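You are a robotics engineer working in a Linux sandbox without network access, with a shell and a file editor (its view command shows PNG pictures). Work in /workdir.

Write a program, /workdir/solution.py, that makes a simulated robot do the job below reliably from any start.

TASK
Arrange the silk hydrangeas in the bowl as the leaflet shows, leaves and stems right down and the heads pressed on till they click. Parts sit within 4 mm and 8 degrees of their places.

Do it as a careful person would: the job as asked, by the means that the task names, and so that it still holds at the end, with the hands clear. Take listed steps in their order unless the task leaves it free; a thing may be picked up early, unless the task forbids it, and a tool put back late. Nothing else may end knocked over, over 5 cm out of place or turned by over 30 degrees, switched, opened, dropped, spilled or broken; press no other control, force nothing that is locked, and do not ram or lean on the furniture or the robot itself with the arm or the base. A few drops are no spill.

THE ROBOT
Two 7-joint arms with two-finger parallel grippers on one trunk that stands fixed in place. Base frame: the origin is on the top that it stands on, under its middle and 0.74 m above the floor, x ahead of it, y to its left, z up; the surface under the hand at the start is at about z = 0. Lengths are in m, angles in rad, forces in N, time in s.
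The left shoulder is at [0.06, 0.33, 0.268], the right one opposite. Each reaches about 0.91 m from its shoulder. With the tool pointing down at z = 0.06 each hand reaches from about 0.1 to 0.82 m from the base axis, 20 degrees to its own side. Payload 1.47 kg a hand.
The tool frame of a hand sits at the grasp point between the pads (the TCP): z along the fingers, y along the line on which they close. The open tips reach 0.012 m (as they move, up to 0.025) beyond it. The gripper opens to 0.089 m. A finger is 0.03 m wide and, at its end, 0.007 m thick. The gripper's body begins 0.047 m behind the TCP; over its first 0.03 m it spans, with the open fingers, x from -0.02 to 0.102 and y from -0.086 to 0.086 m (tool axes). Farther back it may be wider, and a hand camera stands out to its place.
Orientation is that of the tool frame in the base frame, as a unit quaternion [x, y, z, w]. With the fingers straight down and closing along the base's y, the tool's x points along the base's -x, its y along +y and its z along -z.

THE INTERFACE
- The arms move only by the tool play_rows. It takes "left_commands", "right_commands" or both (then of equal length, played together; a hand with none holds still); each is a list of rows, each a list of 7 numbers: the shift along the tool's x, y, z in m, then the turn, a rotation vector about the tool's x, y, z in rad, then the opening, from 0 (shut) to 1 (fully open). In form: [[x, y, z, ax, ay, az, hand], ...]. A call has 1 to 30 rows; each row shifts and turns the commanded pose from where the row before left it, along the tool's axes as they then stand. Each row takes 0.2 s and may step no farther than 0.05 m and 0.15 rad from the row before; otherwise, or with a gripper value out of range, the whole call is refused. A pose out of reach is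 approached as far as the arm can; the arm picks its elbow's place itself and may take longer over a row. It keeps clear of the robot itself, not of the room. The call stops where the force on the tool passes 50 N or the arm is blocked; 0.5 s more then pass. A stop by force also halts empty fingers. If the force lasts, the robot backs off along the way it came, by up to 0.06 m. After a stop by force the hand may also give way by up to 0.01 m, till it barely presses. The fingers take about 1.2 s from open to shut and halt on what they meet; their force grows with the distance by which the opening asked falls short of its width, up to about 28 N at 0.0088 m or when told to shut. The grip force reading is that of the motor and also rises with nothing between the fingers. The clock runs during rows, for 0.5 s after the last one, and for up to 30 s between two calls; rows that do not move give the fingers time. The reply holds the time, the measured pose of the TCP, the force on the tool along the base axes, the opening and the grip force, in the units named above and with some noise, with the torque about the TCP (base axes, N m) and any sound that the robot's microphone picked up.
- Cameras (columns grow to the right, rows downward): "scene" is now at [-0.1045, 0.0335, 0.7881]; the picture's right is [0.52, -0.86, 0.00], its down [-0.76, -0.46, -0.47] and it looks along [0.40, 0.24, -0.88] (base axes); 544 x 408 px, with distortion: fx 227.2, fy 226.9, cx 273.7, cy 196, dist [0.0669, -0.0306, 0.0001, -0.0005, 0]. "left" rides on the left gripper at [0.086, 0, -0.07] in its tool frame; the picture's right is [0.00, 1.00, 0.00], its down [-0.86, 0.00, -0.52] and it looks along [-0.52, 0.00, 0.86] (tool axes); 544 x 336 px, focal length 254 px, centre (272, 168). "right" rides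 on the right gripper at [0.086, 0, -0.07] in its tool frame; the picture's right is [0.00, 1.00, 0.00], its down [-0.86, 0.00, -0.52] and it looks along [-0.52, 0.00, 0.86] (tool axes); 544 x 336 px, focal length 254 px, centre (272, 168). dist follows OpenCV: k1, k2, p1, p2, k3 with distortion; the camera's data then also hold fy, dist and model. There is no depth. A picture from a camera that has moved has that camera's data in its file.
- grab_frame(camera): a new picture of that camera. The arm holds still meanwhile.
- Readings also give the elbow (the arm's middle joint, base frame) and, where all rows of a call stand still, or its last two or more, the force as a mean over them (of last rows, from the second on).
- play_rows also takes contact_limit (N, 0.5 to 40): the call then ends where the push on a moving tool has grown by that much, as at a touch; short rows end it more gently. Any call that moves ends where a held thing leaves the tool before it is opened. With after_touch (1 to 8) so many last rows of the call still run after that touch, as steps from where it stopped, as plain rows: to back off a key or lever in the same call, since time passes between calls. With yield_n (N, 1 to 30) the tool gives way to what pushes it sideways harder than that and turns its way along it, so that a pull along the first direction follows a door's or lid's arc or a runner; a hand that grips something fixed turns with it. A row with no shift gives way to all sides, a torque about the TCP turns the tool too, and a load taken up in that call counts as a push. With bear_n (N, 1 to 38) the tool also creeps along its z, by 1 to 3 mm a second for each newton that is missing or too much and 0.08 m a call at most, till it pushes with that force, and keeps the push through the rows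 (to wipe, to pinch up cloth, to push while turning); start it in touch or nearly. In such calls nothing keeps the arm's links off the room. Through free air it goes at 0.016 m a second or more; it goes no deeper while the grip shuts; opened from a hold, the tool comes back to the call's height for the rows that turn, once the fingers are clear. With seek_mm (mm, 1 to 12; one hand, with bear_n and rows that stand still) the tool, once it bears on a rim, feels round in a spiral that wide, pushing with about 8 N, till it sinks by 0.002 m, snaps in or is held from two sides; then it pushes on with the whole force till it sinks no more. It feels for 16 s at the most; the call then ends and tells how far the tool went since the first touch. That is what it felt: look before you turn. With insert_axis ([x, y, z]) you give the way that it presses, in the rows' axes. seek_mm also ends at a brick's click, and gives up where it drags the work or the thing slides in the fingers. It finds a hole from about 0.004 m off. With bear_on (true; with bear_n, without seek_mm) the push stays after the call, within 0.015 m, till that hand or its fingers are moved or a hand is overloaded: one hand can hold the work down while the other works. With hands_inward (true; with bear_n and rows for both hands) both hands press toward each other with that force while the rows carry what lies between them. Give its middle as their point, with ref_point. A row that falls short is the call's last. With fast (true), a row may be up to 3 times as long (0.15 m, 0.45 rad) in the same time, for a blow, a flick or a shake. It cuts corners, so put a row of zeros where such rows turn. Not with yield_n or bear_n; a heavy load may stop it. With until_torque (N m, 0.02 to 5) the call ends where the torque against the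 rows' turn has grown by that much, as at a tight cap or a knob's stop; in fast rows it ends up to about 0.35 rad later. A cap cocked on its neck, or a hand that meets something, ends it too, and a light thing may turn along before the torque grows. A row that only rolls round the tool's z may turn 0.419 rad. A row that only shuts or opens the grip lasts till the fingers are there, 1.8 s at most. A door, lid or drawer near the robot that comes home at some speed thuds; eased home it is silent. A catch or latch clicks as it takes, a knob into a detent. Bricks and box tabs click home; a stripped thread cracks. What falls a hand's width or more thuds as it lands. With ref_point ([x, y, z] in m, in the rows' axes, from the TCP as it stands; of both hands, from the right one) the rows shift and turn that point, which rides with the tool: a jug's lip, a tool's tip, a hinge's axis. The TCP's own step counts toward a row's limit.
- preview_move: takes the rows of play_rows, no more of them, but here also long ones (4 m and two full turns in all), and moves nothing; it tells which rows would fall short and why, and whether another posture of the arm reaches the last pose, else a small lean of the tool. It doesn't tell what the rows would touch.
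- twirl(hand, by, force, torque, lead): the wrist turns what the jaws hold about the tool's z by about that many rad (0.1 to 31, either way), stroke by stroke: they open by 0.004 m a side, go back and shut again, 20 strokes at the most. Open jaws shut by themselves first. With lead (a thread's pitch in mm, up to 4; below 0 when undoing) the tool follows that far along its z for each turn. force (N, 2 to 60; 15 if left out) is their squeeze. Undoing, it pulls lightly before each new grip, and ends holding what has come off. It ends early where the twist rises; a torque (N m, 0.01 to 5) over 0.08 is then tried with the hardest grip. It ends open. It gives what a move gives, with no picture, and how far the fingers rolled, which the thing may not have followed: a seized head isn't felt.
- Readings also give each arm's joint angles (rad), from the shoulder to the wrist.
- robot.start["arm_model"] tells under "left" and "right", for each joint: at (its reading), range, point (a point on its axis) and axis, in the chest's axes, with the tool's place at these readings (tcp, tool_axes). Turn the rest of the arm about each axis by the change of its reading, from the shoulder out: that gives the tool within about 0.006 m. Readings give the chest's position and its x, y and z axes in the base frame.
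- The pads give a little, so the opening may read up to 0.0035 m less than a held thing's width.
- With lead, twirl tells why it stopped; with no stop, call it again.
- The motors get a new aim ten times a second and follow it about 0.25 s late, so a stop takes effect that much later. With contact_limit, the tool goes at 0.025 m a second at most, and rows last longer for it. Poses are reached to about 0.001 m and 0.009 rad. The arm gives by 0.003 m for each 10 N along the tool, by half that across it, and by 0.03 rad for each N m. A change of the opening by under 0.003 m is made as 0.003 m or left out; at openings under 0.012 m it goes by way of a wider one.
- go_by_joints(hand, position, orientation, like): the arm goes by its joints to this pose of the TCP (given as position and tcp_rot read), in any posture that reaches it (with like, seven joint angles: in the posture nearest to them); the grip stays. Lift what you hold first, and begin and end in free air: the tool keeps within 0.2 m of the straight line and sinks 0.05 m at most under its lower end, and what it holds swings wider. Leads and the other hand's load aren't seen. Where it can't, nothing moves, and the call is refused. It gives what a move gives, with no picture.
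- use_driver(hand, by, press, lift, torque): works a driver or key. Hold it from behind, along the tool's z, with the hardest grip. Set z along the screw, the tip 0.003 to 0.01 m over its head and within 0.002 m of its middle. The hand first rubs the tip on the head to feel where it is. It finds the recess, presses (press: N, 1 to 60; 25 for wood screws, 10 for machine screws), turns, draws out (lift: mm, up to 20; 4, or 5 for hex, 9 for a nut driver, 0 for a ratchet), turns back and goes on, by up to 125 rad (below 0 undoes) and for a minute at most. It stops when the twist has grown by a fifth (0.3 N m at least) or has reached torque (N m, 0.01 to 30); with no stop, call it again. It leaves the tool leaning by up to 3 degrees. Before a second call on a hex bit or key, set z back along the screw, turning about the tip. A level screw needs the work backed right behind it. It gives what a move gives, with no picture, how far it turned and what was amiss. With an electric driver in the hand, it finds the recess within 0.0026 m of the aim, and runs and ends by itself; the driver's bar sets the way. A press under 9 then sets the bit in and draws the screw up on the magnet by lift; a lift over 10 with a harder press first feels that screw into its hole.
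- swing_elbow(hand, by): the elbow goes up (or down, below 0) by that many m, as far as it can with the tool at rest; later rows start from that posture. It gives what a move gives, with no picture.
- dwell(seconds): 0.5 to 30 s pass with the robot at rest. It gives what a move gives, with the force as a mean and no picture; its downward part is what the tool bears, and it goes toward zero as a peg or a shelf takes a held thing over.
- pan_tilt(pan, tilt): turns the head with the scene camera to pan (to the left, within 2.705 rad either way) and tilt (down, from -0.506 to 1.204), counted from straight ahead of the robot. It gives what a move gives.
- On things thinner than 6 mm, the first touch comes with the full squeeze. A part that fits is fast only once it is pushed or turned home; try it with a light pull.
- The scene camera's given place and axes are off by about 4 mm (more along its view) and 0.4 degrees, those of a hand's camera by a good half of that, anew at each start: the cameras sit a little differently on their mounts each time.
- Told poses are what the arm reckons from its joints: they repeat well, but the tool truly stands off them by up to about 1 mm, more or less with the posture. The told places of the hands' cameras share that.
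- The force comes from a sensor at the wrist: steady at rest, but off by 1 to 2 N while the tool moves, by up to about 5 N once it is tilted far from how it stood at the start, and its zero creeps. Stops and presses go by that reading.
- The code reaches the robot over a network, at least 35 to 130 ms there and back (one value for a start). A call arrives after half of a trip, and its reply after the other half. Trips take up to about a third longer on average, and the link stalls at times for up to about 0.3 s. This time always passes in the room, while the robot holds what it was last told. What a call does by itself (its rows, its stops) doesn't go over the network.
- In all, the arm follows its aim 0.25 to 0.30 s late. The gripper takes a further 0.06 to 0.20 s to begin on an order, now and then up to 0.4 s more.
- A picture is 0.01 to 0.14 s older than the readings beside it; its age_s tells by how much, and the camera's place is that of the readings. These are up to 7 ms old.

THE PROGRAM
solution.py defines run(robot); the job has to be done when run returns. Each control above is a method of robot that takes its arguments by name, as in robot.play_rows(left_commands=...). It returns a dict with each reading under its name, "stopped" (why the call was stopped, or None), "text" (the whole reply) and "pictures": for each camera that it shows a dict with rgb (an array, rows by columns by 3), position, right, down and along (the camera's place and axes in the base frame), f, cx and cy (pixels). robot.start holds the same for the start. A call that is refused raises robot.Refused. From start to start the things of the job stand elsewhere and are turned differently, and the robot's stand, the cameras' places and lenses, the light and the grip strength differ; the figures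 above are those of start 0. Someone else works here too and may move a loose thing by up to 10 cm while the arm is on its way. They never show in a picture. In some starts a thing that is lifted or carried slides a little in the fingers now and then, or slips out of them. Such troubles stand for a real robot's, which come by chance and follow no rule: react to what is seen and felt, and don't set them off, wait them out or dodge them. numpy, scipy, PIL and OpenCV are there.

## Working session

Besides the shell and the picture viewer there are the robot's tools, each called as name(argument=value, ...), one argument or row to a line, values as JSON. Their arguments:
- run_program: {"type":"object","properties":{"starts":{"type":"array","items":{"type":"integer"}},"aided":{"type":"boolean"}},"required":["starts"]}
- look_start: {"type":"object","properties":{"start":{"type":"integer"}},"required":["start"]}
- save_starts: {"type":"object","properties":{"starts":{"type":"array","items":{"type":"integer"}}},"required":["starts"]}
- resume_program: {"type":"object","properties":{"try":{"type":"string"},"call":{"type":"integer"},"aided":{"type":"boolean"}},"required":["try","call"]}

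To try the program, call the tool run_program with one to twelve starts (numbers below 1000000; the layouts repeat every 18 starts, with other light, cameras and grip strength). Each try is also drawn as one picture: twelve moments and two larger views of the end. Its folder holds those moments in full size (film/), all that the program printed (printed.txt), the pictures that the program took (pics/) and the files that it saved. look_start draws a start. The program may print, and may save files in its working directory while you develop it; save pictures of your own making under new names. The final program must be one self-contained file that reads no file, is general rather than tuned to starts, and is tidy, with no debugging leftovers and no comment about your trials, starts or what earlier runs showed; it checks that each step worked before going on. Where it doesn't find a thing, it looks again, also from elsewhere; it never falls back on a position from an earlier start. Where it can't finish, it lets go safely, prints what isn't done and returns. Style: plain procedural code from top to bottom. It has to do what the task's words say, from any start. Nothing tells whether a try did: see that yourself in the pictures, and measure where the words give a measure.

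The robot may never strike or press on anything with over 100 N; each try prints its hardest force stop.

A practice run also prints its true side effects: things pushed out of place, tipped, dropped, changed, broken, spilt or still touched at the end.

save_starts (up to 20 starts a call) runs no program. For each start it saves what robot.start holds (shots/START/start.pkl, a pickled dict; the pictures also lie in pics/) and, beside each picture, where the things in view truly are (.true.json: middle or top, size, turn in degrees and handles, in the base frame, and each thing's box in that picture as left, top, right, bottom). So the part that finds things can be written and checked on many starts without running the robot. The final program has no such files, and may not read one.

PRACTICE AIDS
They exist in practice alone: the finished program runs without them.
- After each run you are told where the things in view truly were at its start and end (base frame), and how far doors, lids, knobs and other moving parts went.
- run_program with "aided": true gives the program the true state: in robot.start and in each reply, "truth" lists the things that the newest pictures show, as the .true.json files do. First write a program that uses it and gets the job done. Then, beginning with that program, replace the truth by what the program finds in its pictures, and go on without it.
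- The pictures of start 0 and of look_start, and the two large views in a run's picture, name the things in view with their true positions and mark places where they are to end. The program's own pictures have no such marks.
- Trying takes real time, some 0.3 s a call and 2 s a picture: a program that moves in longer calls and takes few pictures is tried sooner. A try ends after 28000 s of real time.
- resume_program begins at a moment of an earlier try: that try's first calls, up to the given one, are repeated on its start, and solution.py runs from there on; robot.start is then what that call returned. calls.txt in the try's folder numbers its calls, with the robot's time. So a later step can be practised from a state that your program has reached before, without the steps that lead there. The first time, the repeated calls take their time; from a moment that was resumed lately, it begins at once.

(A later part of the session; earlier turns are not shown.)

```bash
cd /workdir; for s in 1 2 7 5; do echo == $s; grep -v '   found\|refit\|hold \|close .* True\|  put_in\|sink 7 \|PICK .*left\|foam' runs/012_start$s/out.txt | cut -c1-210; done
```

```text
== 1
  19.2 calibrate [297.  287.7  73.2] 0.08 0.86 [-0.2 -0.2 -0. ] [-5.6  1.2] [-9.4  2.3]
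  19.2 survey [357.  -32.3  73.2] view 6 cpu 1
 347.1 PRINT Trying again: the short stem shifted in the fingers.
 422.8 survey [337.  587.7  73.2] view 109 cpu 18
 457.6   play sink left False {'step': 0.004, 'contact_limit': 20} [ 2.3  0.6 -9.  -0.   0.3  0.1] [-3.3  0.  19. ] ['heard: snap']
 457.6    sink 20 high 1.0 True [ 2.  -0.6] [-3.3  0.  19. ] False
 461.3   play draw_back left False {} [-1.8 -1.7  9.2  0.  -0.3  0. ] [-0.3 -0.3  0.3] []
 482.4   play sink left False {'step': 0.004, 'contact_limit': 20} [ 2.2 -0.2 -8.2 -0.   0.5  0.3] [-3.4  0.  16. ] ['heard: snap']
 482.4    sink 20 high 0.3 True [1.9 0.2] [-3.4  0.  16. ] False
 485.7   play draw_back left False {} [-2.9 -0.8  8.3 -0.1 -0.5 -0. ] [-0.7  0.2 -0.3] []
 507.5   play sink left False {'step': 0.004, 'contact_limit': 20} [  3.8   0.6 -10.1   0.3   0.2   0.1] [-3.8  2.1 20.3] ['heard: snap']
 507.5    sink 20 high 2.3 True [ 2.9 -0.6] [-3.8  2.1 20.3] False
 511.2   play draw_back left False {} [-4.  -1.3  9.8 -0.2 -0.  -0.1] [-0.3  0.1  0.2] []
 529.1 PRINT Trying again: the blue head shifted in the fingers.
 540.2   play sink left False {'step': 0.004, 'contact_limit': 20} [  0.4  -0.8 -10.8   0.2   0.3  -0.4] [-1.9 -0.2  2.5] ['heard: snap']
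 540.2    sink 20 high 2.8 True [ 1.  -0.3] [-1.9 -0.2  2.5] True
 565.6   play sink left False {'step': 0.004, 'contact_limit': 20} [ 1.9  1.  -9.3 -0.1  0.5 -0.2] [-4.1  0.6 18.6] ['heard: snap']
 565.6    sink 20 high 1.3 True [2.2 0.1] [-4.1  0.6 18.6] False
 568.9   play draw_back left False {} [-3.  -0.9  9.7  0.   0.   0. ] [-0.4  0.3 -0.4] []
 590.8   play sink left False {'step': 0.004, 'contact_limit': 20} [ 2.3 -0.4 -9.8 -0.1  0.4 -0. ] [-3.4  0.5 19. ] ['heard: snap']
 590.8    sink 20 high 1.8 True [ 2.  -0.7] [-3.4  0.5 19. ] False
 594.5   play draw_back left False {} [-2.6  0.1 10.   0.1 -0.5  0. ] [-0.3  0.2 -0.5] []
 615.4   play sink left False {'step': 0.004, 'contact_limit': 20} [  3.    0.6 -10.   -0.2   0.7   0.1] [-1.4  0.  18.9] ['heard: snap']
 615.4    sink 20 high 2.0 True [ 2.9 -0.6] [-1.4  0.  18.9] False
 618.9   play draw_back left False {} [-2.8 -0.8 10.6  0.5 -0.6  0. ] [-0.3  0.4 -0.5] []
 629.0 PRINT The arrangement is complete.
 629.0 END cpu 27
== 2
  20.4 calibrate [297.  288.2  73. ] 0.12 0.83 [ 0.1 -0.1  0.1] [ 1.6 -9.2] [  2.3 -10.8]
  20.4 survey [357.  -31.8  73. ] view 6 cpu 1
 349.8 PRINT Trying again: the short stem shifted in the fingers.
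 365.9 PRINT Trying again: the short stem stopped 6 mm above its seat.
 437.3 survey [337.  588.2  73. ] view 113 cpu 18
 475.9   play sink left False {'step': 0.004, 'contact_limit': 20} [  1.8   0.7 -10.3   0.2   0.3   0.2] [-0.6  0.   2. ] ['heard: snap']
 475.9    sink 20 high 2.4 True [ 1.3 -0.8] [-0.6  0.   2. ] True
 503.7   play sink left False {'step': 0.004, 'contact_limit': 20} [ 3.3 -0.1 -8.9 -0.2  0.6  0.2] [-3.8 -1.6 20.1] ['heard: snap']
 503.7    sink 20 high 1.1 True [2.6 0.1] [-3.8 -1.6 20.1] False
 507.7   play draw_back left False {} [-3.3 -0.6 10.3  0.1 -0.6 -0.1] [-0.8 -0.3  0.2] []
 532.1   play sink left False {'step': 0.004, 'contact_limit': 20} [  3.7   1.3 -11.4   0.3   0.4   0.4] [-2.8  0.5  3.9] ['heard: snap']
 532.1    sink 20 high 3.7 True [ 2.6 -1.3] [-2.8  0.5  3.9] True
 559.6   play sink left False {'step': 0.004, 'contact_limit': 20} [  0.4  -0.9 -10.8  -0.1   0.1  -0.1] [-2.1 -0.1  3.4] ['heard: snap']
 559.6    sink 20 high 2.8 True [ 1. -0.] [-2.1 -0.1  3.4] True
 584.9   play sink left False {'step': 0.004, 'contact_limit': 20} [  1.6   0.1 -10.   -0.6   0.3  -0.1] [-0.5  0.4 19.8] ['heard: snap']
 584.9    sink 20 high 1.8 True [2.3 1.2] [-0.5  0.4 19.8] False
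 588.5   play draw_back left False {} [-2.1 -0.8 10.6  0.6 -0.8 -0.1] [-0.7  0.   0.2] []
 611.3   play sink left False {'step': 0.004, 'contact_limit': 20} [  2.2  -0.1 -11.2  -0.    0.4  -0.1] [-0.6 -0.8  2.1] ['heard: snap']
 611.3    sink 20 high 3.2 True [ 1.7 -0.9] [-0.6 -0.8  2.1] True
 636.4   play sink left False {'step': 0.004, 'contact_limit': 20} [  3.4   0.9 -11.4   0.2   0.3  -0.1] [-2.9 -0.1  3. ] ['heard: snap']
 636.4    sink 20 high 3.5 True [ 2.9 -0.8] [-2.9 -0.1  3. ] True
 649.5 PRINT The arrangement is complete.
 649.5 END cpu 27
== 7
  18.5 calibrate [296.8 288.3  75.4] -0.26 0.90 [-0.2  0.5 -0.2] [ 3.1 -3.6] [ 1.3 -4.3]
  18.5 survey [356.8 -31.7  75.4] view 6 cpu 1
 180.4 PICK leaf ('right', 22, 0, [366.0, -176.0, 9.0], 'tilt 1')
 202.3 HANDOVER right
 435.4   play draw_back left False {} [-1.6  0.2  3.1 -0.1  0.  -0. ] [ 0.3 -0.5  0.3] []
 443.8 survey [336.8 588.3  75.4] view 109 cpu 18
 478.8   play sink left False {'step': 0.004, 'contact_limit': 20} [ 4.   1.2 -9.8  0.1  0.8  0.2] [-2.1 -0.1 22.1] ['heard: snap']
 478.8    sink 20 high 2.2 True [ 2.9 -1.2] [-2.1 -0.1 22.1] False
 482.1   play draw_back left False {} [-3.5 -2.4 11.6  0.1 -0.3 -0.5] [ 0.1 -0.1  0.2] []
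 509.0   play sink left False {'step': 0.004, 'contact_limit': 20} [ 2.5  0.2 -8.8 -0.1  0.6 -0.1] [-1.8 -0.3 17.6] ['heard: snap']
 509.0    sink 20 high 0.9 True [ 2.  -0.2] [-1.8 -0.3 17.6] False
 512.3   play draw_back left False {} [-3.4 -0.9  9.9 -0.2 -0.7 -0. ] [-0.4 -0.5 -0.2] []
 534.6   play sink left False {'step': 0.004, 'contact_limit': 20} [  2.2   0.3 -12.   -0.1   0.5  -0.1] [1.7 1.  0.5] ['heard: snap']
 534.6    sink 20 high 4.0 True [ 2.  -0.3] [1.7 1.  0.5] True
 560.9   play sink left False {'step': 0.004, 'contact_limit': 20} [-0.5  1.3 -9.2 -0.1 -0.  -0.2] [-4.1  0.  17.1] ['heard: snap']
 560.9    sink 20 high 1.2 True [ 1.3 -0.4] [-4.1  0.  17.1] False
 564.2   play draw_back left False {} [ 0.1 -2.3  9.8 -0.2  0.3  0.1] [ 0.  -0.4 -0.4] []
 588.9    sink 20 high 0.9 False [2.5 0.3] [ 1.3  1.3 19.6] False
 590.3   play sink left False {'step': 0.004, 'contact_limit': 32} [ 2.2  1.  -7.4 -0.5  0.  -0.2] [ 0.8 -0.1 32. ] ['heard: snap']
 590.3    sink 32 high -4.6 True [3.3 0.7] [ 0.8 -0.1 32. ] False
 594.0   play draw_back left False {} [-4.4 -1.9 18.3  0.7 -0.8 -0.2] [ 0.  -0.5 -0.4] []
 616.4   play sink left False {'step': 0.004, 'contact_limit': 20} [ 4.5 -0.2 -9.2  0.1  0.7 -0.4] [-1.6  1.6 17.4] ['heard: snap']
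 616.4    sink 20 high 1.7 True [ 3.  -1.5] [-1.6  1.6 17.4] False
 619.7   play draw_back left False {} [-3.8  0.4  9.8 -0.1 -0.7 -0. ] [ 0.4 -0.6  0.1] []
 641.3   play sink left False {'step': 0.004, 'contact_limit': 20} [  2.9   0.4 -10.1  -0.2   0.5   0.5] [-1.3  0.7 20.1] ['heard: snap']
 641.3    sink 20 high 2.1 True [ 2.8 -0.4] [-1.3  0.7 20.1] False
 644.9   play draw_back left False {} [-3.6 -1.3 10.5 -0.2 -0.6 -0.5] [-0.2  0.   0. ] []
 654.7 PRINT The arrangement is complete.
 654.7 END cpu 26
== 5
  19.8 calibrate [296.2 288.5  72.7] 0.04 0.84 [-0.1  0.1 -0.1] [ 3.3 -6.3] [-0.5 -5.2]
  19.8 survey [356.2 -31.5  72.7] view 6 cpu 1
 352.3 PRINT Trying again: the short stem shifted in the fingers.
 362.2 PRINT Trying again: the short stem shifted in the fingers.
 372.1 PRINT Trying again: the short stem shifted in the fingers.
 448.0 survey [336.2 588.5  72.7] view 117 cpu 18
 487.1   play sink left False {'step': 0.004, 'contact_limit': 20} [  1.6   0.1 -10.2   0.2  -0.1  -0.1] [-1.6  0.9  3.3] ['heard: snap']
 487.1    sink 20 high 2.2 True [ 1.  -0.2] [-1.6  0.9  3.3] True
 516.2   play sink left False {'step': 0.004, 'contact_limit': 20} [  4.   -0.2 -10.6   0.1   0.2   0.2] [-3.5 -1.4 21.8] ['heard: snap']
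 516.2    sink 20 high 2.8 True [3.6 0.2] [-3.5 -1.4 21.8] False
 519.6   play draw_back left False {} [-4.6 -0.1 11.1  0.1 -0.5 -0.6] [-0.1  0.2  0.2] []
 547.7   play sink left False {'step': 0.004, 'contact_limit': 20} [ 4.4  0.8 -9.6 -0.2  0.7  0.4] [-2.5  3.  23.5] ['heard: snap']
 547.7    sink 20 high 2.0 True [ 3.3 -0.7] [-2.5  3.  23.5] False
 552.3   play draw_back left False {} [-3.8 -0.9 12.  -0.1 -0.6 -0. ] [-0.1  0.4  0.4] []
 575.0 PRINT Trying again: the blue head stopped 7 mm above its seat.
 587.2    sink 20 high 5.1 False [2.9 1.8] [-2.6  2.4  7. ] True
 588.8    sink 32 high 1.9 False [5.1 0.6] [-7.2  3.3 31.8] False
 592.9   play draw_back left False {} [-1.4  4.5 16.  -0.7 -0.   0.5] [-0.2  0.3  0.2] []
 617.5   play sink left False {'step': 0.004, 'contact_limit': 20} [ 1.5  1.6 -9.6 -0.1  0.2  0.3] [-1.2 -0.1 19.8] ['heard: snap']
 617.5    sink 20 high 1.5 True [ 2.5 -0.5] [-1.2 -0.1 19.8] False
 620.9   play draw_back left False {} [-2.5 -1.8 10.1  0.5 -0.5 -0. ] [-0.2  0.3  0.1] []
 644.1   play sink left False {'step': 0.004, 'contact_limit': 20} [ 4.1  0.1 -9.4  0.4  0.9  0.2] [-1.8  2.9 19.9] ['heard: snap']
 644.1    sink 20 high 1.8 True [ 2.6 -1.6] [-1.8  2.9 19.9] False
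 647.9   play draw_back left False {} [-4.1  0.4 11.2 -0.2 -0.5 -0.5] [0.  0.3 0.3] []
 672.7   play sink left False {'step': 0.004, 'contact_limit': 20} [  1.1   0.4 -11.7   0.2   0.3   0.1] [0.2 1.6 2.5] ['heard: snap']
 672.7    sink 20 high 3.7 True [ 1.  -0.3] [0.2 1.6 2.5] True
 686.8 PRINT The arrangement is complete.
 686.8 END cpu 28
```

```bash
cd /workdir; for s in 0 8; do echo == $s; grep -v '   found .* stem\|refit\|hold \|close .* True\|  put_in\|sink 7 \|PICK .*left.*tilt [0-9].)\|foam' runs/012_start$s/out.txt | cut -c1-200 | grep -v '^  File\|^   *[a-z~^]'; done
```

```text
== 0
  18.5 calibrate [296.9 287.9  72.5] 0.05 0.80 [-0.2  0.2  0.1] [-3.2  0.4] [-2.3 -0.1]
  18.5 survey [356.9 -32.1  72.5] view 6 cpu 1
  29.2    found leaf 0.93 [404.7  49.1  40. ] 12 ERR [-0.6 -0.9 -1.8] tilt 11.8/12
  29.2    found leaf 0.79 [265.  -32.3  50.6] 4 ERR [ 0.3 -0.2 -1.8] tilt 3.8/4
  29.2    found leaf 0.79 [265.   31.4  50.5] 4 ERR [ 0.3 -0.5 -1.9] tilt 3.9/4
  29.2    found leaf 0.75 [376.8 -96.   50.4] 3 ERR [-0.   0.  -1.9] tilt 3.4/4
  29.2    found leaf 0.74 [376.7 -32.2  50.4] 3 ERR [-0.2 -0.2 -2. ] tilt 3.4/4
  29.2    found leaf 0.71 [ 245.3 -147.6   20.9] 73 ERR [-0.7 -0.2 -1.3] tilt 73.0/73
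 125.1 PRINT Trying again: the leaf stopped 16 mm above its seat.
 186.0 HANDOVER left
 216.0 HANDOVER right
 250.2 PICK leaf ('right', 4, 0, [245.0, -148.0, 21.0], 'tilt 20')
 273.4 HANDOVER right
 414.1   play draw_back left False {} [-1.3  0.6  2.7  0.1 -0.   0. ] [-0.3 -0.3 -0.1] []
 502.5 survey [336.9 587.9  72.5] view 121 cpu 19
 512.7    found pink head 0.51 [321.3 582.9  51. ] 0 ERR [-0.7 -0.1  2. ] tilt 0.0/0
 512.7    found blue head 0.65 [401.1 582.7  50.3] 0 ERR [-0.9 -0.3  1.3] tilt 0.0/0
 512.7    found blue head 0.62 [242.5 582.8  50.4] 0 no truth
 512.7    found blue head 0.61 [242.7 503.8  51.5] 0 no truth
 512.7    found white head 0.51 [322.1 503.5  51.3] 0 no truth
 512.7    found white head 0.51 [322.3 661.9  50.7] 0 no truth
 512.7    found white head 0.46 [242.  662.4  50.4] 0 ERR [ 0.  -0.6  1.4] tilt 0.0/0
 535.9 SET_DOWN left
 546.3   play set_down left False {'contact_limit': 4} [ -0.2  -0.1 -37.9   0.2   0.   -0.1] [-0.8 -0.5  0.3] []
 549.1 PRINT Trying again: the white head in the left hand could not be made out.
 549.1 survey [436.9 -12.1  72.5] view 130 cpu 22
 563.9    found white head 0.55 [531.7 -15.   23.3] 0 ERR [-1.3  0.  -3.7] tilt 0.0/150
 587.6 SET_DOWN left
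 599.0   play set_down left False {'contact_limit': 4} [  0.7   0.6 -27.7   0.1   0.1  -0.1] [-1.3 -0.8  0.6] []
 603.0 PRINT Trying again: the white head in the left hand could not be made out.
 603.0 survey [266.9 -12.1  72.5] view 139 cpu 23
 617.9    found white head 0.52 [268.2 -13.1  40.2] 0 no truth
 638.1 SET_DOWN left
 648.7   play set_down left False {'contact_limit': 4} [  2.    0.3 -37.1  -0.3   0.3  -0.1] [ 1.5 -1.4  0.3] []
 651.5 PRINT Trying again: the white head in the left hand could not be made out.
 651.5 survey [436.9  87.9  72.5] view 148 cpu 25
 667.1    found white head 0.51 [270.1 -11.5  42.1] 0 no truth
 667.1    found white head 0.51 [482.2  96.5  38.6] 0 no truth
 667.1    found white head 0.48 [532.2 -14.7  24.4] 0 ERR [-0.8  0.3 -2.6] tilt 0.0/150
 701.9 PRINT Trying again: the white head stopped 12 mm above its seat.
 718.3 PRINT Trying again: the white head stopped 12 mm above its seat.
 732.9 PRINT Trying again: the white head stopped 12 mm above its seat.
 741.9 SET_DOWN left
 752.1   play set_down left False {'contact_limit': 4} [  0.   -0.6 -25.   -0.1  -0.2  -0.1] [-1.4 -0.3  0.9] []
 755.3 PRINT Trying again: the white head in the left hand could not be made out.
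 755.3 survey [436.9  87.9  72.5] view 175 cpu 30
 769.5    found white head 0.49 [269.9 -12.3  41.7] 0 ERR [0.9 0.7 2.7] tilt 0.0/0
 769.5    found white head 0.49 [468.6  99.   36.5] 0 no truth
 769.5    found white head 0.47 [532.2 -15.3  24.3] 0 ERR [-0.8 -0.3 -2.7] tilt 0.0/150
 795.0 SET_DOWN left
 804.9   play set_down left False {'contact_limit': 4} [  1.3  -0.1 -32.2  -0.    0.    0. ] [ 0.8 -0.9  0.3] []
 804.9 PRINT Traceback (most recent call last):
SystemError: time

 804.9 END cpu 32
== 8
  21.2 calibrate [297.  288.8  72.8] 0.15 0.98 [0.3 0.2 0. ] [-1.8 -0. ] [-3.3  1.2]
  21.2 survey [357.  -31.2  72.8] view 6 cpu 1
  31.8    found leaf 0.78 [265.2  32.2  50.8] 3 ERR [ 0.4  0.2 -1.5] tilt 3.5/4
  31.8    found leaf 0.80 [265.3 -31.5  50.8] 4 ERR [ 0.6  0.5 -1.6] tilt 3.8/4
  31.8    found leaf 0.77 [482.1  17.7  29.7] 8 ERR [-0.4  0.7 -0.9] tilt 7.7/8
  31.8    found leaf 0.74 [377.  -31.4  50.7] 4 ERR [ 0.2  0.5 -1.6] tilt 3.5/4
  31.8    found leaf 0.75 [377.3 -95.2  50.6] 4 ERR [ 0.4  0.8 -1.7] tilt 3.5/4
  31.8    found leaf 0.71 [ 213.9 -132.1   18.2] 48 ERR [ 0.2  0.6 -1.2] tilt 47.6/48
 119.5 HANDOVER left
 147.3 HANDOVER right
 244.9 PICK leaf ('left', 0, 0, [214.0, -132.0, 18.0], 'tilt 48')
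 248.9   REFUSED go_by_joints it found no way there; nothing moved
 248.9   swing left False [-196.6 -409.2  388.2  -40.3   37.3  107.3] []
 250.9   REFUSED go_by_joints it found no way there; nothing moved
 250.9   swing left False [-196.7 -409.2  388.4  -40.4   37.3  107.3] []
 252.0   REFUSED go_by_joints it found no way there; nothing moved
 252.0   swing left False [-196.8 -409.2  388.3  -40.4   37.3  107.3] []
 254.5   REFUSED go_by_joints it found no way there; nothing moved
 254.5   swing left False [-158.2 -510.5  322.   -40.2   37.4  107.3] []
 254.5 PRINT Trying again: the left hand cannot get there.
 254.5 PICK leaf ('left', 0, 0, [214.0, -132.0, 18.0], 'tilt 48')
 254.5   REFUSED go_by_joints it found no way there; nothing moved
 254.5   swing left False [-158.2 -510.5  322.   -40.2   37.4  107.3] []
 254.5   REFUSED go_by_joints it found no way there; nothing moved
 254.5   swing left False [-158.2 -510.5  322.   -40.2   37.4  107.3] []
 254.5   REFUSED go_by_joints it found no way there; nothing moved
 254.5   swing left False [-158.2 -510.5  322.   -40.2   37.4  107.3] []
 254.5   REFUSED go_by_joints it found no way there; nothing moved
 254.5   swing left False [-158.2 -510.5  322.   -40.2   37.4  107.3] []
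 254.5 PRINT Trying again: the left hand cannot get there.
 254.5 PICK leaf ('left', 0, 0, [214.0, -132.0, 18.0], 'tilt 48')
 254.5   REFUSED go_by_joints it found no way there; nothing moved
 254.5   swing left False [-158.2 -510.5  322.   -40.2   37.4  107.3] []
 254.5   REFUSED go_by_joints it found no way there; nothing moved
 254.5   swing left False [-158.2 -510.5  322.   -40.2   37.4  107.3] []
 254.5   REFUSED go_by_joints it found no way there; nothing moved
 254.5   swing left False [-158.2 -510.5  322.   -40.2   37.4  107.3] []
 254.5   REFUSED go_by_joints it found no way there; nothing moved
 254.5   swing left False [-158.2 -510.5  322.   -40.2   37.4  107.3] []
 254.5 PRINT Trying again: the left hand cannot get there.
 254.5 PICK leaf ('left', 0, 0, [214.0, -132.0, 18.0], 'tilt 48')
 254.5   REFUSED go_by_joints it found no way there; nothing moved
 254.5   swing left False [-158.2 -510.5  322.   -40.2   37.4  107.3] []
 254.5   REFUSED go_by_joints it found no way there; nothing moved
 254.5   swing left False [-158.2 -510.5  322.   -40.2   37.4  107.3] []
 254.5   REFUSED go_by_joints it found no way there; nothing moved
 254.5   swing left False [-158.2 -510.5  322.   -40.2   37.4  107.3] []
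 254.5   REFUSED go_by_joints it found no way there; nothing moved
 254.5   swing left False [-158.2 -510.5  322.   -40.2   37.4  107.3] []
 254.5 PRINT Trying again: the left hand cannot get there.
 254.5 PICK leaf ('left', 0, 0, [214.0, -132.0, 18.0], 'tilt 48')
 254.5   REFUSED go_by_joints it found no way there; nothing moved
 254.5   swing left False [-158.2 -510.5  322.   -40.2   37.4  107.3] []
 254.5   REFUSED go_by_joints it found no way there; nothing moved
 254.5   swing left False [-158.2 -510.5  322.   -40.2   37.4  107.3] []
 254.5   REFUSED go_by_joints it found no way there; nothing moved
 254.5   swing left False [-158.2 -510.5  322.   -40.2   37.4  107.3] []
 254.5   REFUSED go_by_joints it found no way there; nothing moved
 254.5   swing left False [-158.2 -510.5  322.   -40.2   37.4  107.3] []
 254.5 PRINT Trying again: the left hand cannot get there.
 254.5 PICK leaf ('left', 0, 0, [214.0, -132.0, 18.0], 'tilt 48')
 254.5   REFUSED go_by_joints it found no way there; nothing moved
 254.5   swing left False [-158.2 -510.5  322.   -40.2   37.4  107.3] []
 254.5   REFUSED go_by_joints it found no way there; nothing moved
 254.5   swing left False [-158.2 -510.5  322.   -40.2   37.4  107.3] []
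 254.5   REFUSED go_by_joints it found no way there; nothing moved
 254.5   swing left False [-158.2 -510.5  322.   -40.2   37.4  107.3] []
 254.5   REFUSED go_by_joints it found no way there; nothing moved
 254.5   swing left False [-158.2 -510.5  322.   -40.2   37.4  107.3] []
 254.5 PRINT Trying again: the left hand cannot get there.
 254.5 PICK leaf ('left', 0, 0, [214.0, -132.0, 18.0], 'tilt 48')
 254.5   REFUSED go_by_joints it found no way there; nothing moved
 254.5   swing left False [-158.2 -510.5  322.   -40.2   37.4  107.3] []
 254.5   REFUSED go_by_joints it found no way there; nothing moved
 254.5   swing left False [-158.2 -510.5  322.   -40.2   37.4  107.3] []
 254.5   REFUSED go_by_joints it found no way there; nothing moved
 254.5   swing left False [-158.2 -510.5  322.   -40.2   37.4  107.3] []
 254.5   REFUSED go_by_joints it found no way there; nothing moved
 254.5   swing left False [-158.2 -510.5  322.   -40.2   37.4  107.3] []
 254.5 PRINT Trying again: the left hand cannot get there.
 254.5 PICK leaf ('left', 0, 0, [214.0, -132.0, 18.0], 'tilt 48')
 254.5   REFUSED go_by_joints it found no way there; nothing moved
 254.5   swing left False [-158.2 -510.5  322.   -40.2   37.4  107.3] []
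 254.5   REFUSED go_by_joints it found no way there; nothing moved
 254.5   swing left False [-158.2 -510.5  322.   -40.2   37.4  107.3] []
 254.5   REFUSED go_by_joints it found no way there; nothing moved
 254.5   swing left False [-158.2 -510.5  322.   -40.2   37.4  107.3] []
 254.5   REFUSED go_by_joints it found no way there; nothing moved
 254.5   swing left False [-158.2 -510.5  322.   -40.2   37.4  107.3] []
 254.5 PRINT Trying again: the left hand cannot get there.
 254.5 PICK leaf ('left', 0, 0, [214.0, -132.0, 18.0], 'tilt 48')
 254.5   REFUSED go_by_joints it found no way there; nothing moved
 254.5   swing left False [-158.2 -510.5  322.   -40.2   37.4  107.3] []
 254.5   REFUSED go_by_joints it found no way there; nothing moved
 254.5   swing left False [-158.2 -510.5  322.   -40.2   37.4  107.3] []
 254.5   REFUSED go_by_joints it found no way there; nothing moved
 254.5   swing left False [-158.2 -510.5  322.   -40.2   37.4  107.3] []
 254.5   REFUSED go_by_joints it found no way there; nothing moved
 254.5   swing left False [-158.2 -510.5  322.   -40.2   37.4  107.3] []
 254.5 PRINT Trying again: the left hand cannot get there.
 254.5 PICK leaf ('left', 0, 0, [214.0, -132.0, 18.0], 'tilt 48')
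 254.5   REFUSED go_by_joints it found no way there; nothing moved
 254.5   swing left False [-158.2 -510.5  322.   -40.2   37.4  107.3] []
 254.5   REFUSED go_by_joints it found no way there; nothing moved
 254.5   swing left False [-158.2 -510.5  322.   -40.2   37.4  107.3] []
 254.5   REFUSED go_by_joints it found no way there; nothing moved
 254.5   swing left False [-158.2 -510.5  322.   -40.2   37.4  107.3] []
 254.5   REFUSED go_by_joints it found no way there; nothing moved
 254.5   swing left False [-158.2 -510.5  322.   -40.2   37.4  107.3] []
 254.5 PRINT Trying again: the left hand cannot get there.
 254.5 PICK leaf ('left', 0, 0, [214.0, -132.0, 18.0], 'tilt 48')
 254.5   REFUSED go_by_joints it found no way there; nothing moved
 254.5   swing left False [-158.2 -510.5  322.   -40.2   37.4  107.3] []
 254.5   REFUSED go_by_joints it found no way there; nothing moved
 254.5   swing left False [-158.2 -510.5  322.   -40.2   37.4  107.3] []
 254.5   REFUSED go_by_joints it found no way there; nothing moved
 254.5   swing left False [-158.2 -510.5  322.   -40.2   37.4  107.3] []
 254.5   REFUSED go_by_joints it found no way there; nothing moved
 254.5   swing left False [-158.2 -510.5  322.   -40.2   37.4  107.3] []
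 254.5 PRINT Trying again: the left hand cannot get there.
 254.5 PICK leaf ('left', 0, 0, [214.0, -132.0, 18.0], 'tilt 48')
 254.5   REFUSED go_by_joints it found no way there; nothing moved
 254.5   swing left False [-158.2 -510.5  322.   -40.2   37.4  107.3] []
 254.5   REFUSED go_by_joints it found no way there; nothing moved
 254.5   swing left False [-158.2 -510.5  322.   -40.2   37.4  107.3] []
 254.5   REFUSED go_by_joints it found no way there; nothing moved
 254.5   swing left False [-158.2 -510.5  322.   -40.2   37.4  107.3] []
 254.5   REFUSED go_by_joints it found no way there; nothing moved
 254.5   swing left False [-158.2 -510.5  322.   -40.2   37.4  107.3] []
 254.5 PRINT Trying again: the left hand cannot get there.
 254.5 PRINT Giving up: a leaf could not be seated.
 263.5 PRINT Not in place: leaf, long stem, short stem, short stem, short stem, short stem, short stem, short stem, white head, white head, white head, blue head, blue head, blue head, pink head.
 263.5 END cpu 15
```

```bash
cd /workdir
echo 0; awk '$1>100 && $1<236' runs/012_start0/out.txt | cut -c1-150; echo 8;  awk '$1>100 && $1<121' runs/012_start8/out.txt | cut -c1-150; echo 2; awk '$1>340 && $1<378' runs/012_start2/out.txt | cut -c1-150; echo 5;  awk '$1>345 && $1<383 || $1>560 && $1<596' runs/012_start5/out.txt | cut -c1-150
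```

```text
0
 103.9    refit pick_up v24 1 0.69 [ 0.3 -0.1  0.2  0.3 -1.  -0.3] ERR [-0.7 -0.1 -1.7] tilt 2.4/4
 103.9    refit pick_up v24 5 0.73 [-0.  -0.   0.   0.3 -0.2 -0. ] ERR [-0.2 -0.3 -1.9] tilt 3.2/4
 108.7    close left True 10.8 28.0 [-0.8 -0.1 -0.2]
 119.4    hold inspect v26 2 0.86 [-1.   0.3 -0.2  0.3  2.1  0.5] ERR [-0.6  0.5 -1.4] tilt 2.2/3
 119.4   put_in [0.0, 72.0, -20.0] yaw 90
 121.2    hold put_in v28 2 0.59 [-2.1  0.   0.8  0.1  2.6 -0.1] ERR [ 0.2 -0.7 -1.3] tilt 2.6/2
 123.9    sink 7 high 16.4 False [0.9 1.1] [-1.2  0.4  0.4] True
 125.1 PRINT Trying again: the leaf stopped 16 mm above its seat.
 129.4    hold inspect v30 2 0.83 [-1.9 -0.1  1.  -0.1  2.1 -0.3] ERR [-0.8 -0.7 -0.8] tilt 2.4/3
 129.4   put_in [0.0, 72.0, -20.0] yaw 90
 131.2    hold put_in v32 2 0.65 [-0.5 -0.  -0.   0.   0.7 -0.2] ERR [-0.1 -0.4 -0.8] tilt 0.7/1
 134.6    sink 7 high 1.0 False [-0.2 -0.2] [-0.4 -0.1  1. ] True
 137.4    refit put_in v34 2 0.63 [ 1.4  0.1 -1.  -1.5  1.9 -0.1] ERR [ 0.1 -0.8 -0.7] tilt 2.4/3
 137.4 PICK leaf ('left', 0, 0, [377.0, -96.0, 50.0], 'tilt 3')
 145.5    refit pick_up v35 1 0.72 [ 0.7  0.2 -0.3 -0.9 -1.   0.3] ERR [-0.9  0.  -2.2] tilt 2.7/4
 145.5    refit pick_up v35 5 0.75 [ 0.   0.   0.1 -0.1 -0.1 -0.1] ERR [-0.1  0.  -1.8] tilt 3.4/4
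 150.7    close left True 10.8 27.9 [-0.3 -0.7 -0.2]
 157.7    hold inspect v37 2 0.62 [-0.6  0.5 -0.2  0.8  0.  -0. ] ERR [ 0.1 -0.8 -2. ] tilt 0.5/1
 157.7   put_in [-0.0, -72.0, -20.0] yaw -90
 159.5    hold put_in v39 2 0.78 [-0.1 -0.1  0.8 -0.1  0.1 -0.1] ERR [-0.2 -0.1 -0.8] tilt 0.3/1
 162.9    sink 7 high 0.4 False [ 0.4 -0.8] [-0.1 -0.9  0.1] True
 165.5    refit put_in v41 2 0.64 [ 1.6 -0.2 -0.9  0.1  2.2  0. ] ERR [-0.1  0.5 -0.6] tilt 2.2/3
 165.5 PICK leaf ('left', 1, 0, [405.0, 49.0, 40.0], 'tilt 2')
 174.7    refit pick_up v42 1 0.91 [ 0.3  0.   0.1  0.3 -0.2  0.2] ERR [-0.3 -0.8 -1.7] tilt 11.7/12
 174.7    refit pick_up v42 5 0.94 [0.1 0.  0.  0.1 0.  0.1] ERR [-0.6 -0.9 -1.7] tilt 11.9/12
 179.5    close left True 11.2 28.1 [-0.3 -0.4 -0.3]
 186.0    hold inspect v44 2 0.63 [-12.8   0.4   1.5   0.7  26.1   0.1] ERR [-0.1 -0.  -1.2] tilt 26.2/26
 186.0 HANDOVER left
 197.7    hold hand_over v46 2 0.52 [ 0.5 -0.2  0.3 -0.2 -0.9 -0.1] ERR [-0.6 -0.3 -0.2] tilt 54.5/55
 203.3    close right True 4.8 26.6 [ 0.1 -0.1 -0.1]
 216.0    hold inspect v48 2 0.65 [-1.7 -4.8  0.5 -1.7 -0.4  1.4] ERR [-0.  -0.5 -0.1] tilt 88.3/87
 216.0 HANDOVER right
 226.1    hold hand_over v50 2 0.63 [-0.4  0.5 -0.  -0.9  0.  -1.8] ERR [-0.2  0.8 -0. ] tilt 43.4/43
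 230.9    close left True 11.2 27.8 [ 0.4 -1.6 -0.2]
8
 105.1    refit pick_up v24 1 0.69 [-0.  -0.3  0.  -0.3  0.5  0.3] ERR [ 0.5  0.6 -1.5] tilt 3.9/4
 105.1    refit pick_up v24 5 0.78 [ 0.  -0.1 -0.1 -0.   0.1  0.1] ERR [ 0.4  0.3 -1.6] tilt 3.6/4
 110.0    close left True 10.8 28.1 [-0.1  0.   0.3]
 119.5    hold inspect v26 2 0.76 [-21.9   0.3   7.5   0.4  46.   -0.8] ERR [ 0.2 -0.1 -0.3] tilt 46.2/47
 119.5 HANDOVER left
2
 347.9    hold inspect v84 2 0.54 [-4.2  0.4  1.5  0.4  7.2  0. ] ERR [ 0.7 -0.3 -0.2] tilt 7.4/2
 347.9   put_in [-60.0, 0.0, -28.0] yaw 120
 349.8    hold put_in v86 2 0.63 [ 4.7  0.4  1.2  0.4 -3.9 -0. ] ERR [ 1.3 -3.1  0.7] tilt 3.9/9
 349.8 PRINT Trying again: the short stem shifted in the fingers.
 355.2    hold inspect v88 2 0.55 [ 4.4  0.5  0.   0.5 -4.7 -0. ] ERR [ 1.2 -1.8 -0.6] tilt 4.7/9
 355.2   put_in [-60.0, 0.0, -28.0] yaw -120
 360.1    hold put_in v90 2 0.68 [-0.3  0.  -0.2  0.  -1.7 -0. ] ERR [ 0.9  0.2 -1. ] tilt 1.5/4
 364.7    sink 7 high 5.8 False [-0.4  0.3] [-0.6  0.4 -0.2] True
 365.9 PRINT Trying again: the short stem stopped 6 mm above its seat.
 370.4    hold inspect v92 2 0.66 [-1.1 -0.2  0.4 -0.1 -1.6 -0. ] ERR [-0.1  1.  -0.3] tilt 1.8/3
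 370.4   put_in [-60.0, 0.0, -28.0] yaw -120
 372.3    hold put_in v94 2 0.63 [ 0.1 -0.2 -1.3 -0.2 -0.2 -0. ] ERR [ 0.3 -0.1 -1.7] tilt 0.3/2
 376.2    sink 7 high 0.1 False [ 0.6 -0.2] [-0.4  0.2  0.9] True
5
 347.3    hold inspect v84 2 0.64 [-6.7 -0.5  0.9 -0.6  7.5  0. ] ERR [-1.3  2.6 -0.8] tilt 7.5/1
 347.3   put_in [-60.0, 0.0, -28.0] yaw -120
 352.3    hold put_in v86 2 0.62 [ 6.1 -0.2  1.2 -0.1 -5.9 -0.1] ERR [-0.   0.9  0.4] tilt 5.9/7
 352.3 PRINT Trying again: the short stem shifted in the fingers.
 357.1    hold inspect v88 2 0.64 [ 7.1 -0.5  1.4 -0.4 -6.5 -0.1] ERR [-0.3  1.1 -0.5] tilt 6.5/7
 357.1   put_in [-60.0, 0.0, -28.0] yaw 120
 362.2    hold put_in v90 2 0.63 [-3.5  0.2 -1.3  0.2  1.6 -0. ] ERR [-1.6  1.8 -1. ] tilt 1.5/0
 362.2 PRINT Trying again: the short stem shifted in the fingers.
 367.2    hold inspect v92 2 0.65 [-11.3   0.1   0.1   0.   14.6   0.4] ERR [-1.1  2.  -1.3] tilt 14.6/0
 367.2   put_in [-60.0, 0.0, -28.0] yaw -135
 372.1    hold put_in v94 2 0.53 [ 8.3 -0.1  1.7  0.  -7.9 -0.2] ERR [1.5 2.  0.1] tilt 8.1/15
 372.1 PRINT Trying again: the short stem shifted in the fingers.
 378.2    hold inspect v96 2 0.66 [  8.9   0.3   1.4   0.4 -10.8  -0.3] ERR [ 0.   1.  -0.5] tilt 10.7/15
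 378.2   put_in [-60.0, 0.0, -28.0] yaw -120
 380.6    hold put_in v98 2 0.61 [ 1.5 -0.   0.2 -0.  -2.3 -0. ] ERR [ 0.1  0.7 -0.7] tilt 2.4/4
 561.0    close left True 52.4 27.2 [-0.2  0.1  0.7]
 568.5    hold inspect v150 2 0.71 [-0.9 -0.1  0.6  0.1  9.3 -0. ] ERR [-1.  -2.1  1.6] tilt 9.3/0
 568.5   put_in [60.0, 0.0, 30.0] yaw 90
 570.7    hold put_in v152 2 0.60 [ 0.4  0.   0.7  0.2  0.1 -0.1] ERR [-0.7 -1.7  2.5] tilt 0.1/9
 573.8    sink 7 high 7.3 False [2.  0.9] [-0.8  1.9  4. ] True
 575.0 PRINT Trying again: the blue head stopped 7 mm above its seat.
 579.4    hold inspect v154 2 0.66 [-0.  -0.1 -0.3 -0.2  0.1 -0. ] ERR [-0.4 -1.4  0.9] tilt 0.2/9
 579.4   put_in [60.0, 0.0, 30.0] yaw 90
 581.4    hold put_in v156 2 0.61 [ 0.7  0.   0.8  0.  -0.5 -0. ] ERR [ 0.5 -1.1  2.3] tilt 0.5/9
 585.3    sink 7 high 6.9 False [1.5 0.5] [-0.7  1.9  3.8] True
 587.2    sink 20 high 5.1 False [2.9 1.8] [-2.6  2.4  7. ] True
 588.8    sink 32 high 1.9 False [5.1 0.6] [-7.2  3.3 31.8] False
 592.9   play draw_back left False {} [-1.4  4.5 16.  -0.7 -0.   0.5] [-0.2  0.3  0.2] []
 592.9    refit put_in v158 2 0.47 [ 0.2  0.   3.2  0.  -0.  -0. ] ERR [-1.8  0.3 -0.5] tilt 0.0/0
 592.9 PICK blue head ('left', 12, 0, [241.0, 583.0, 50.0], 'tilt 0')
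```

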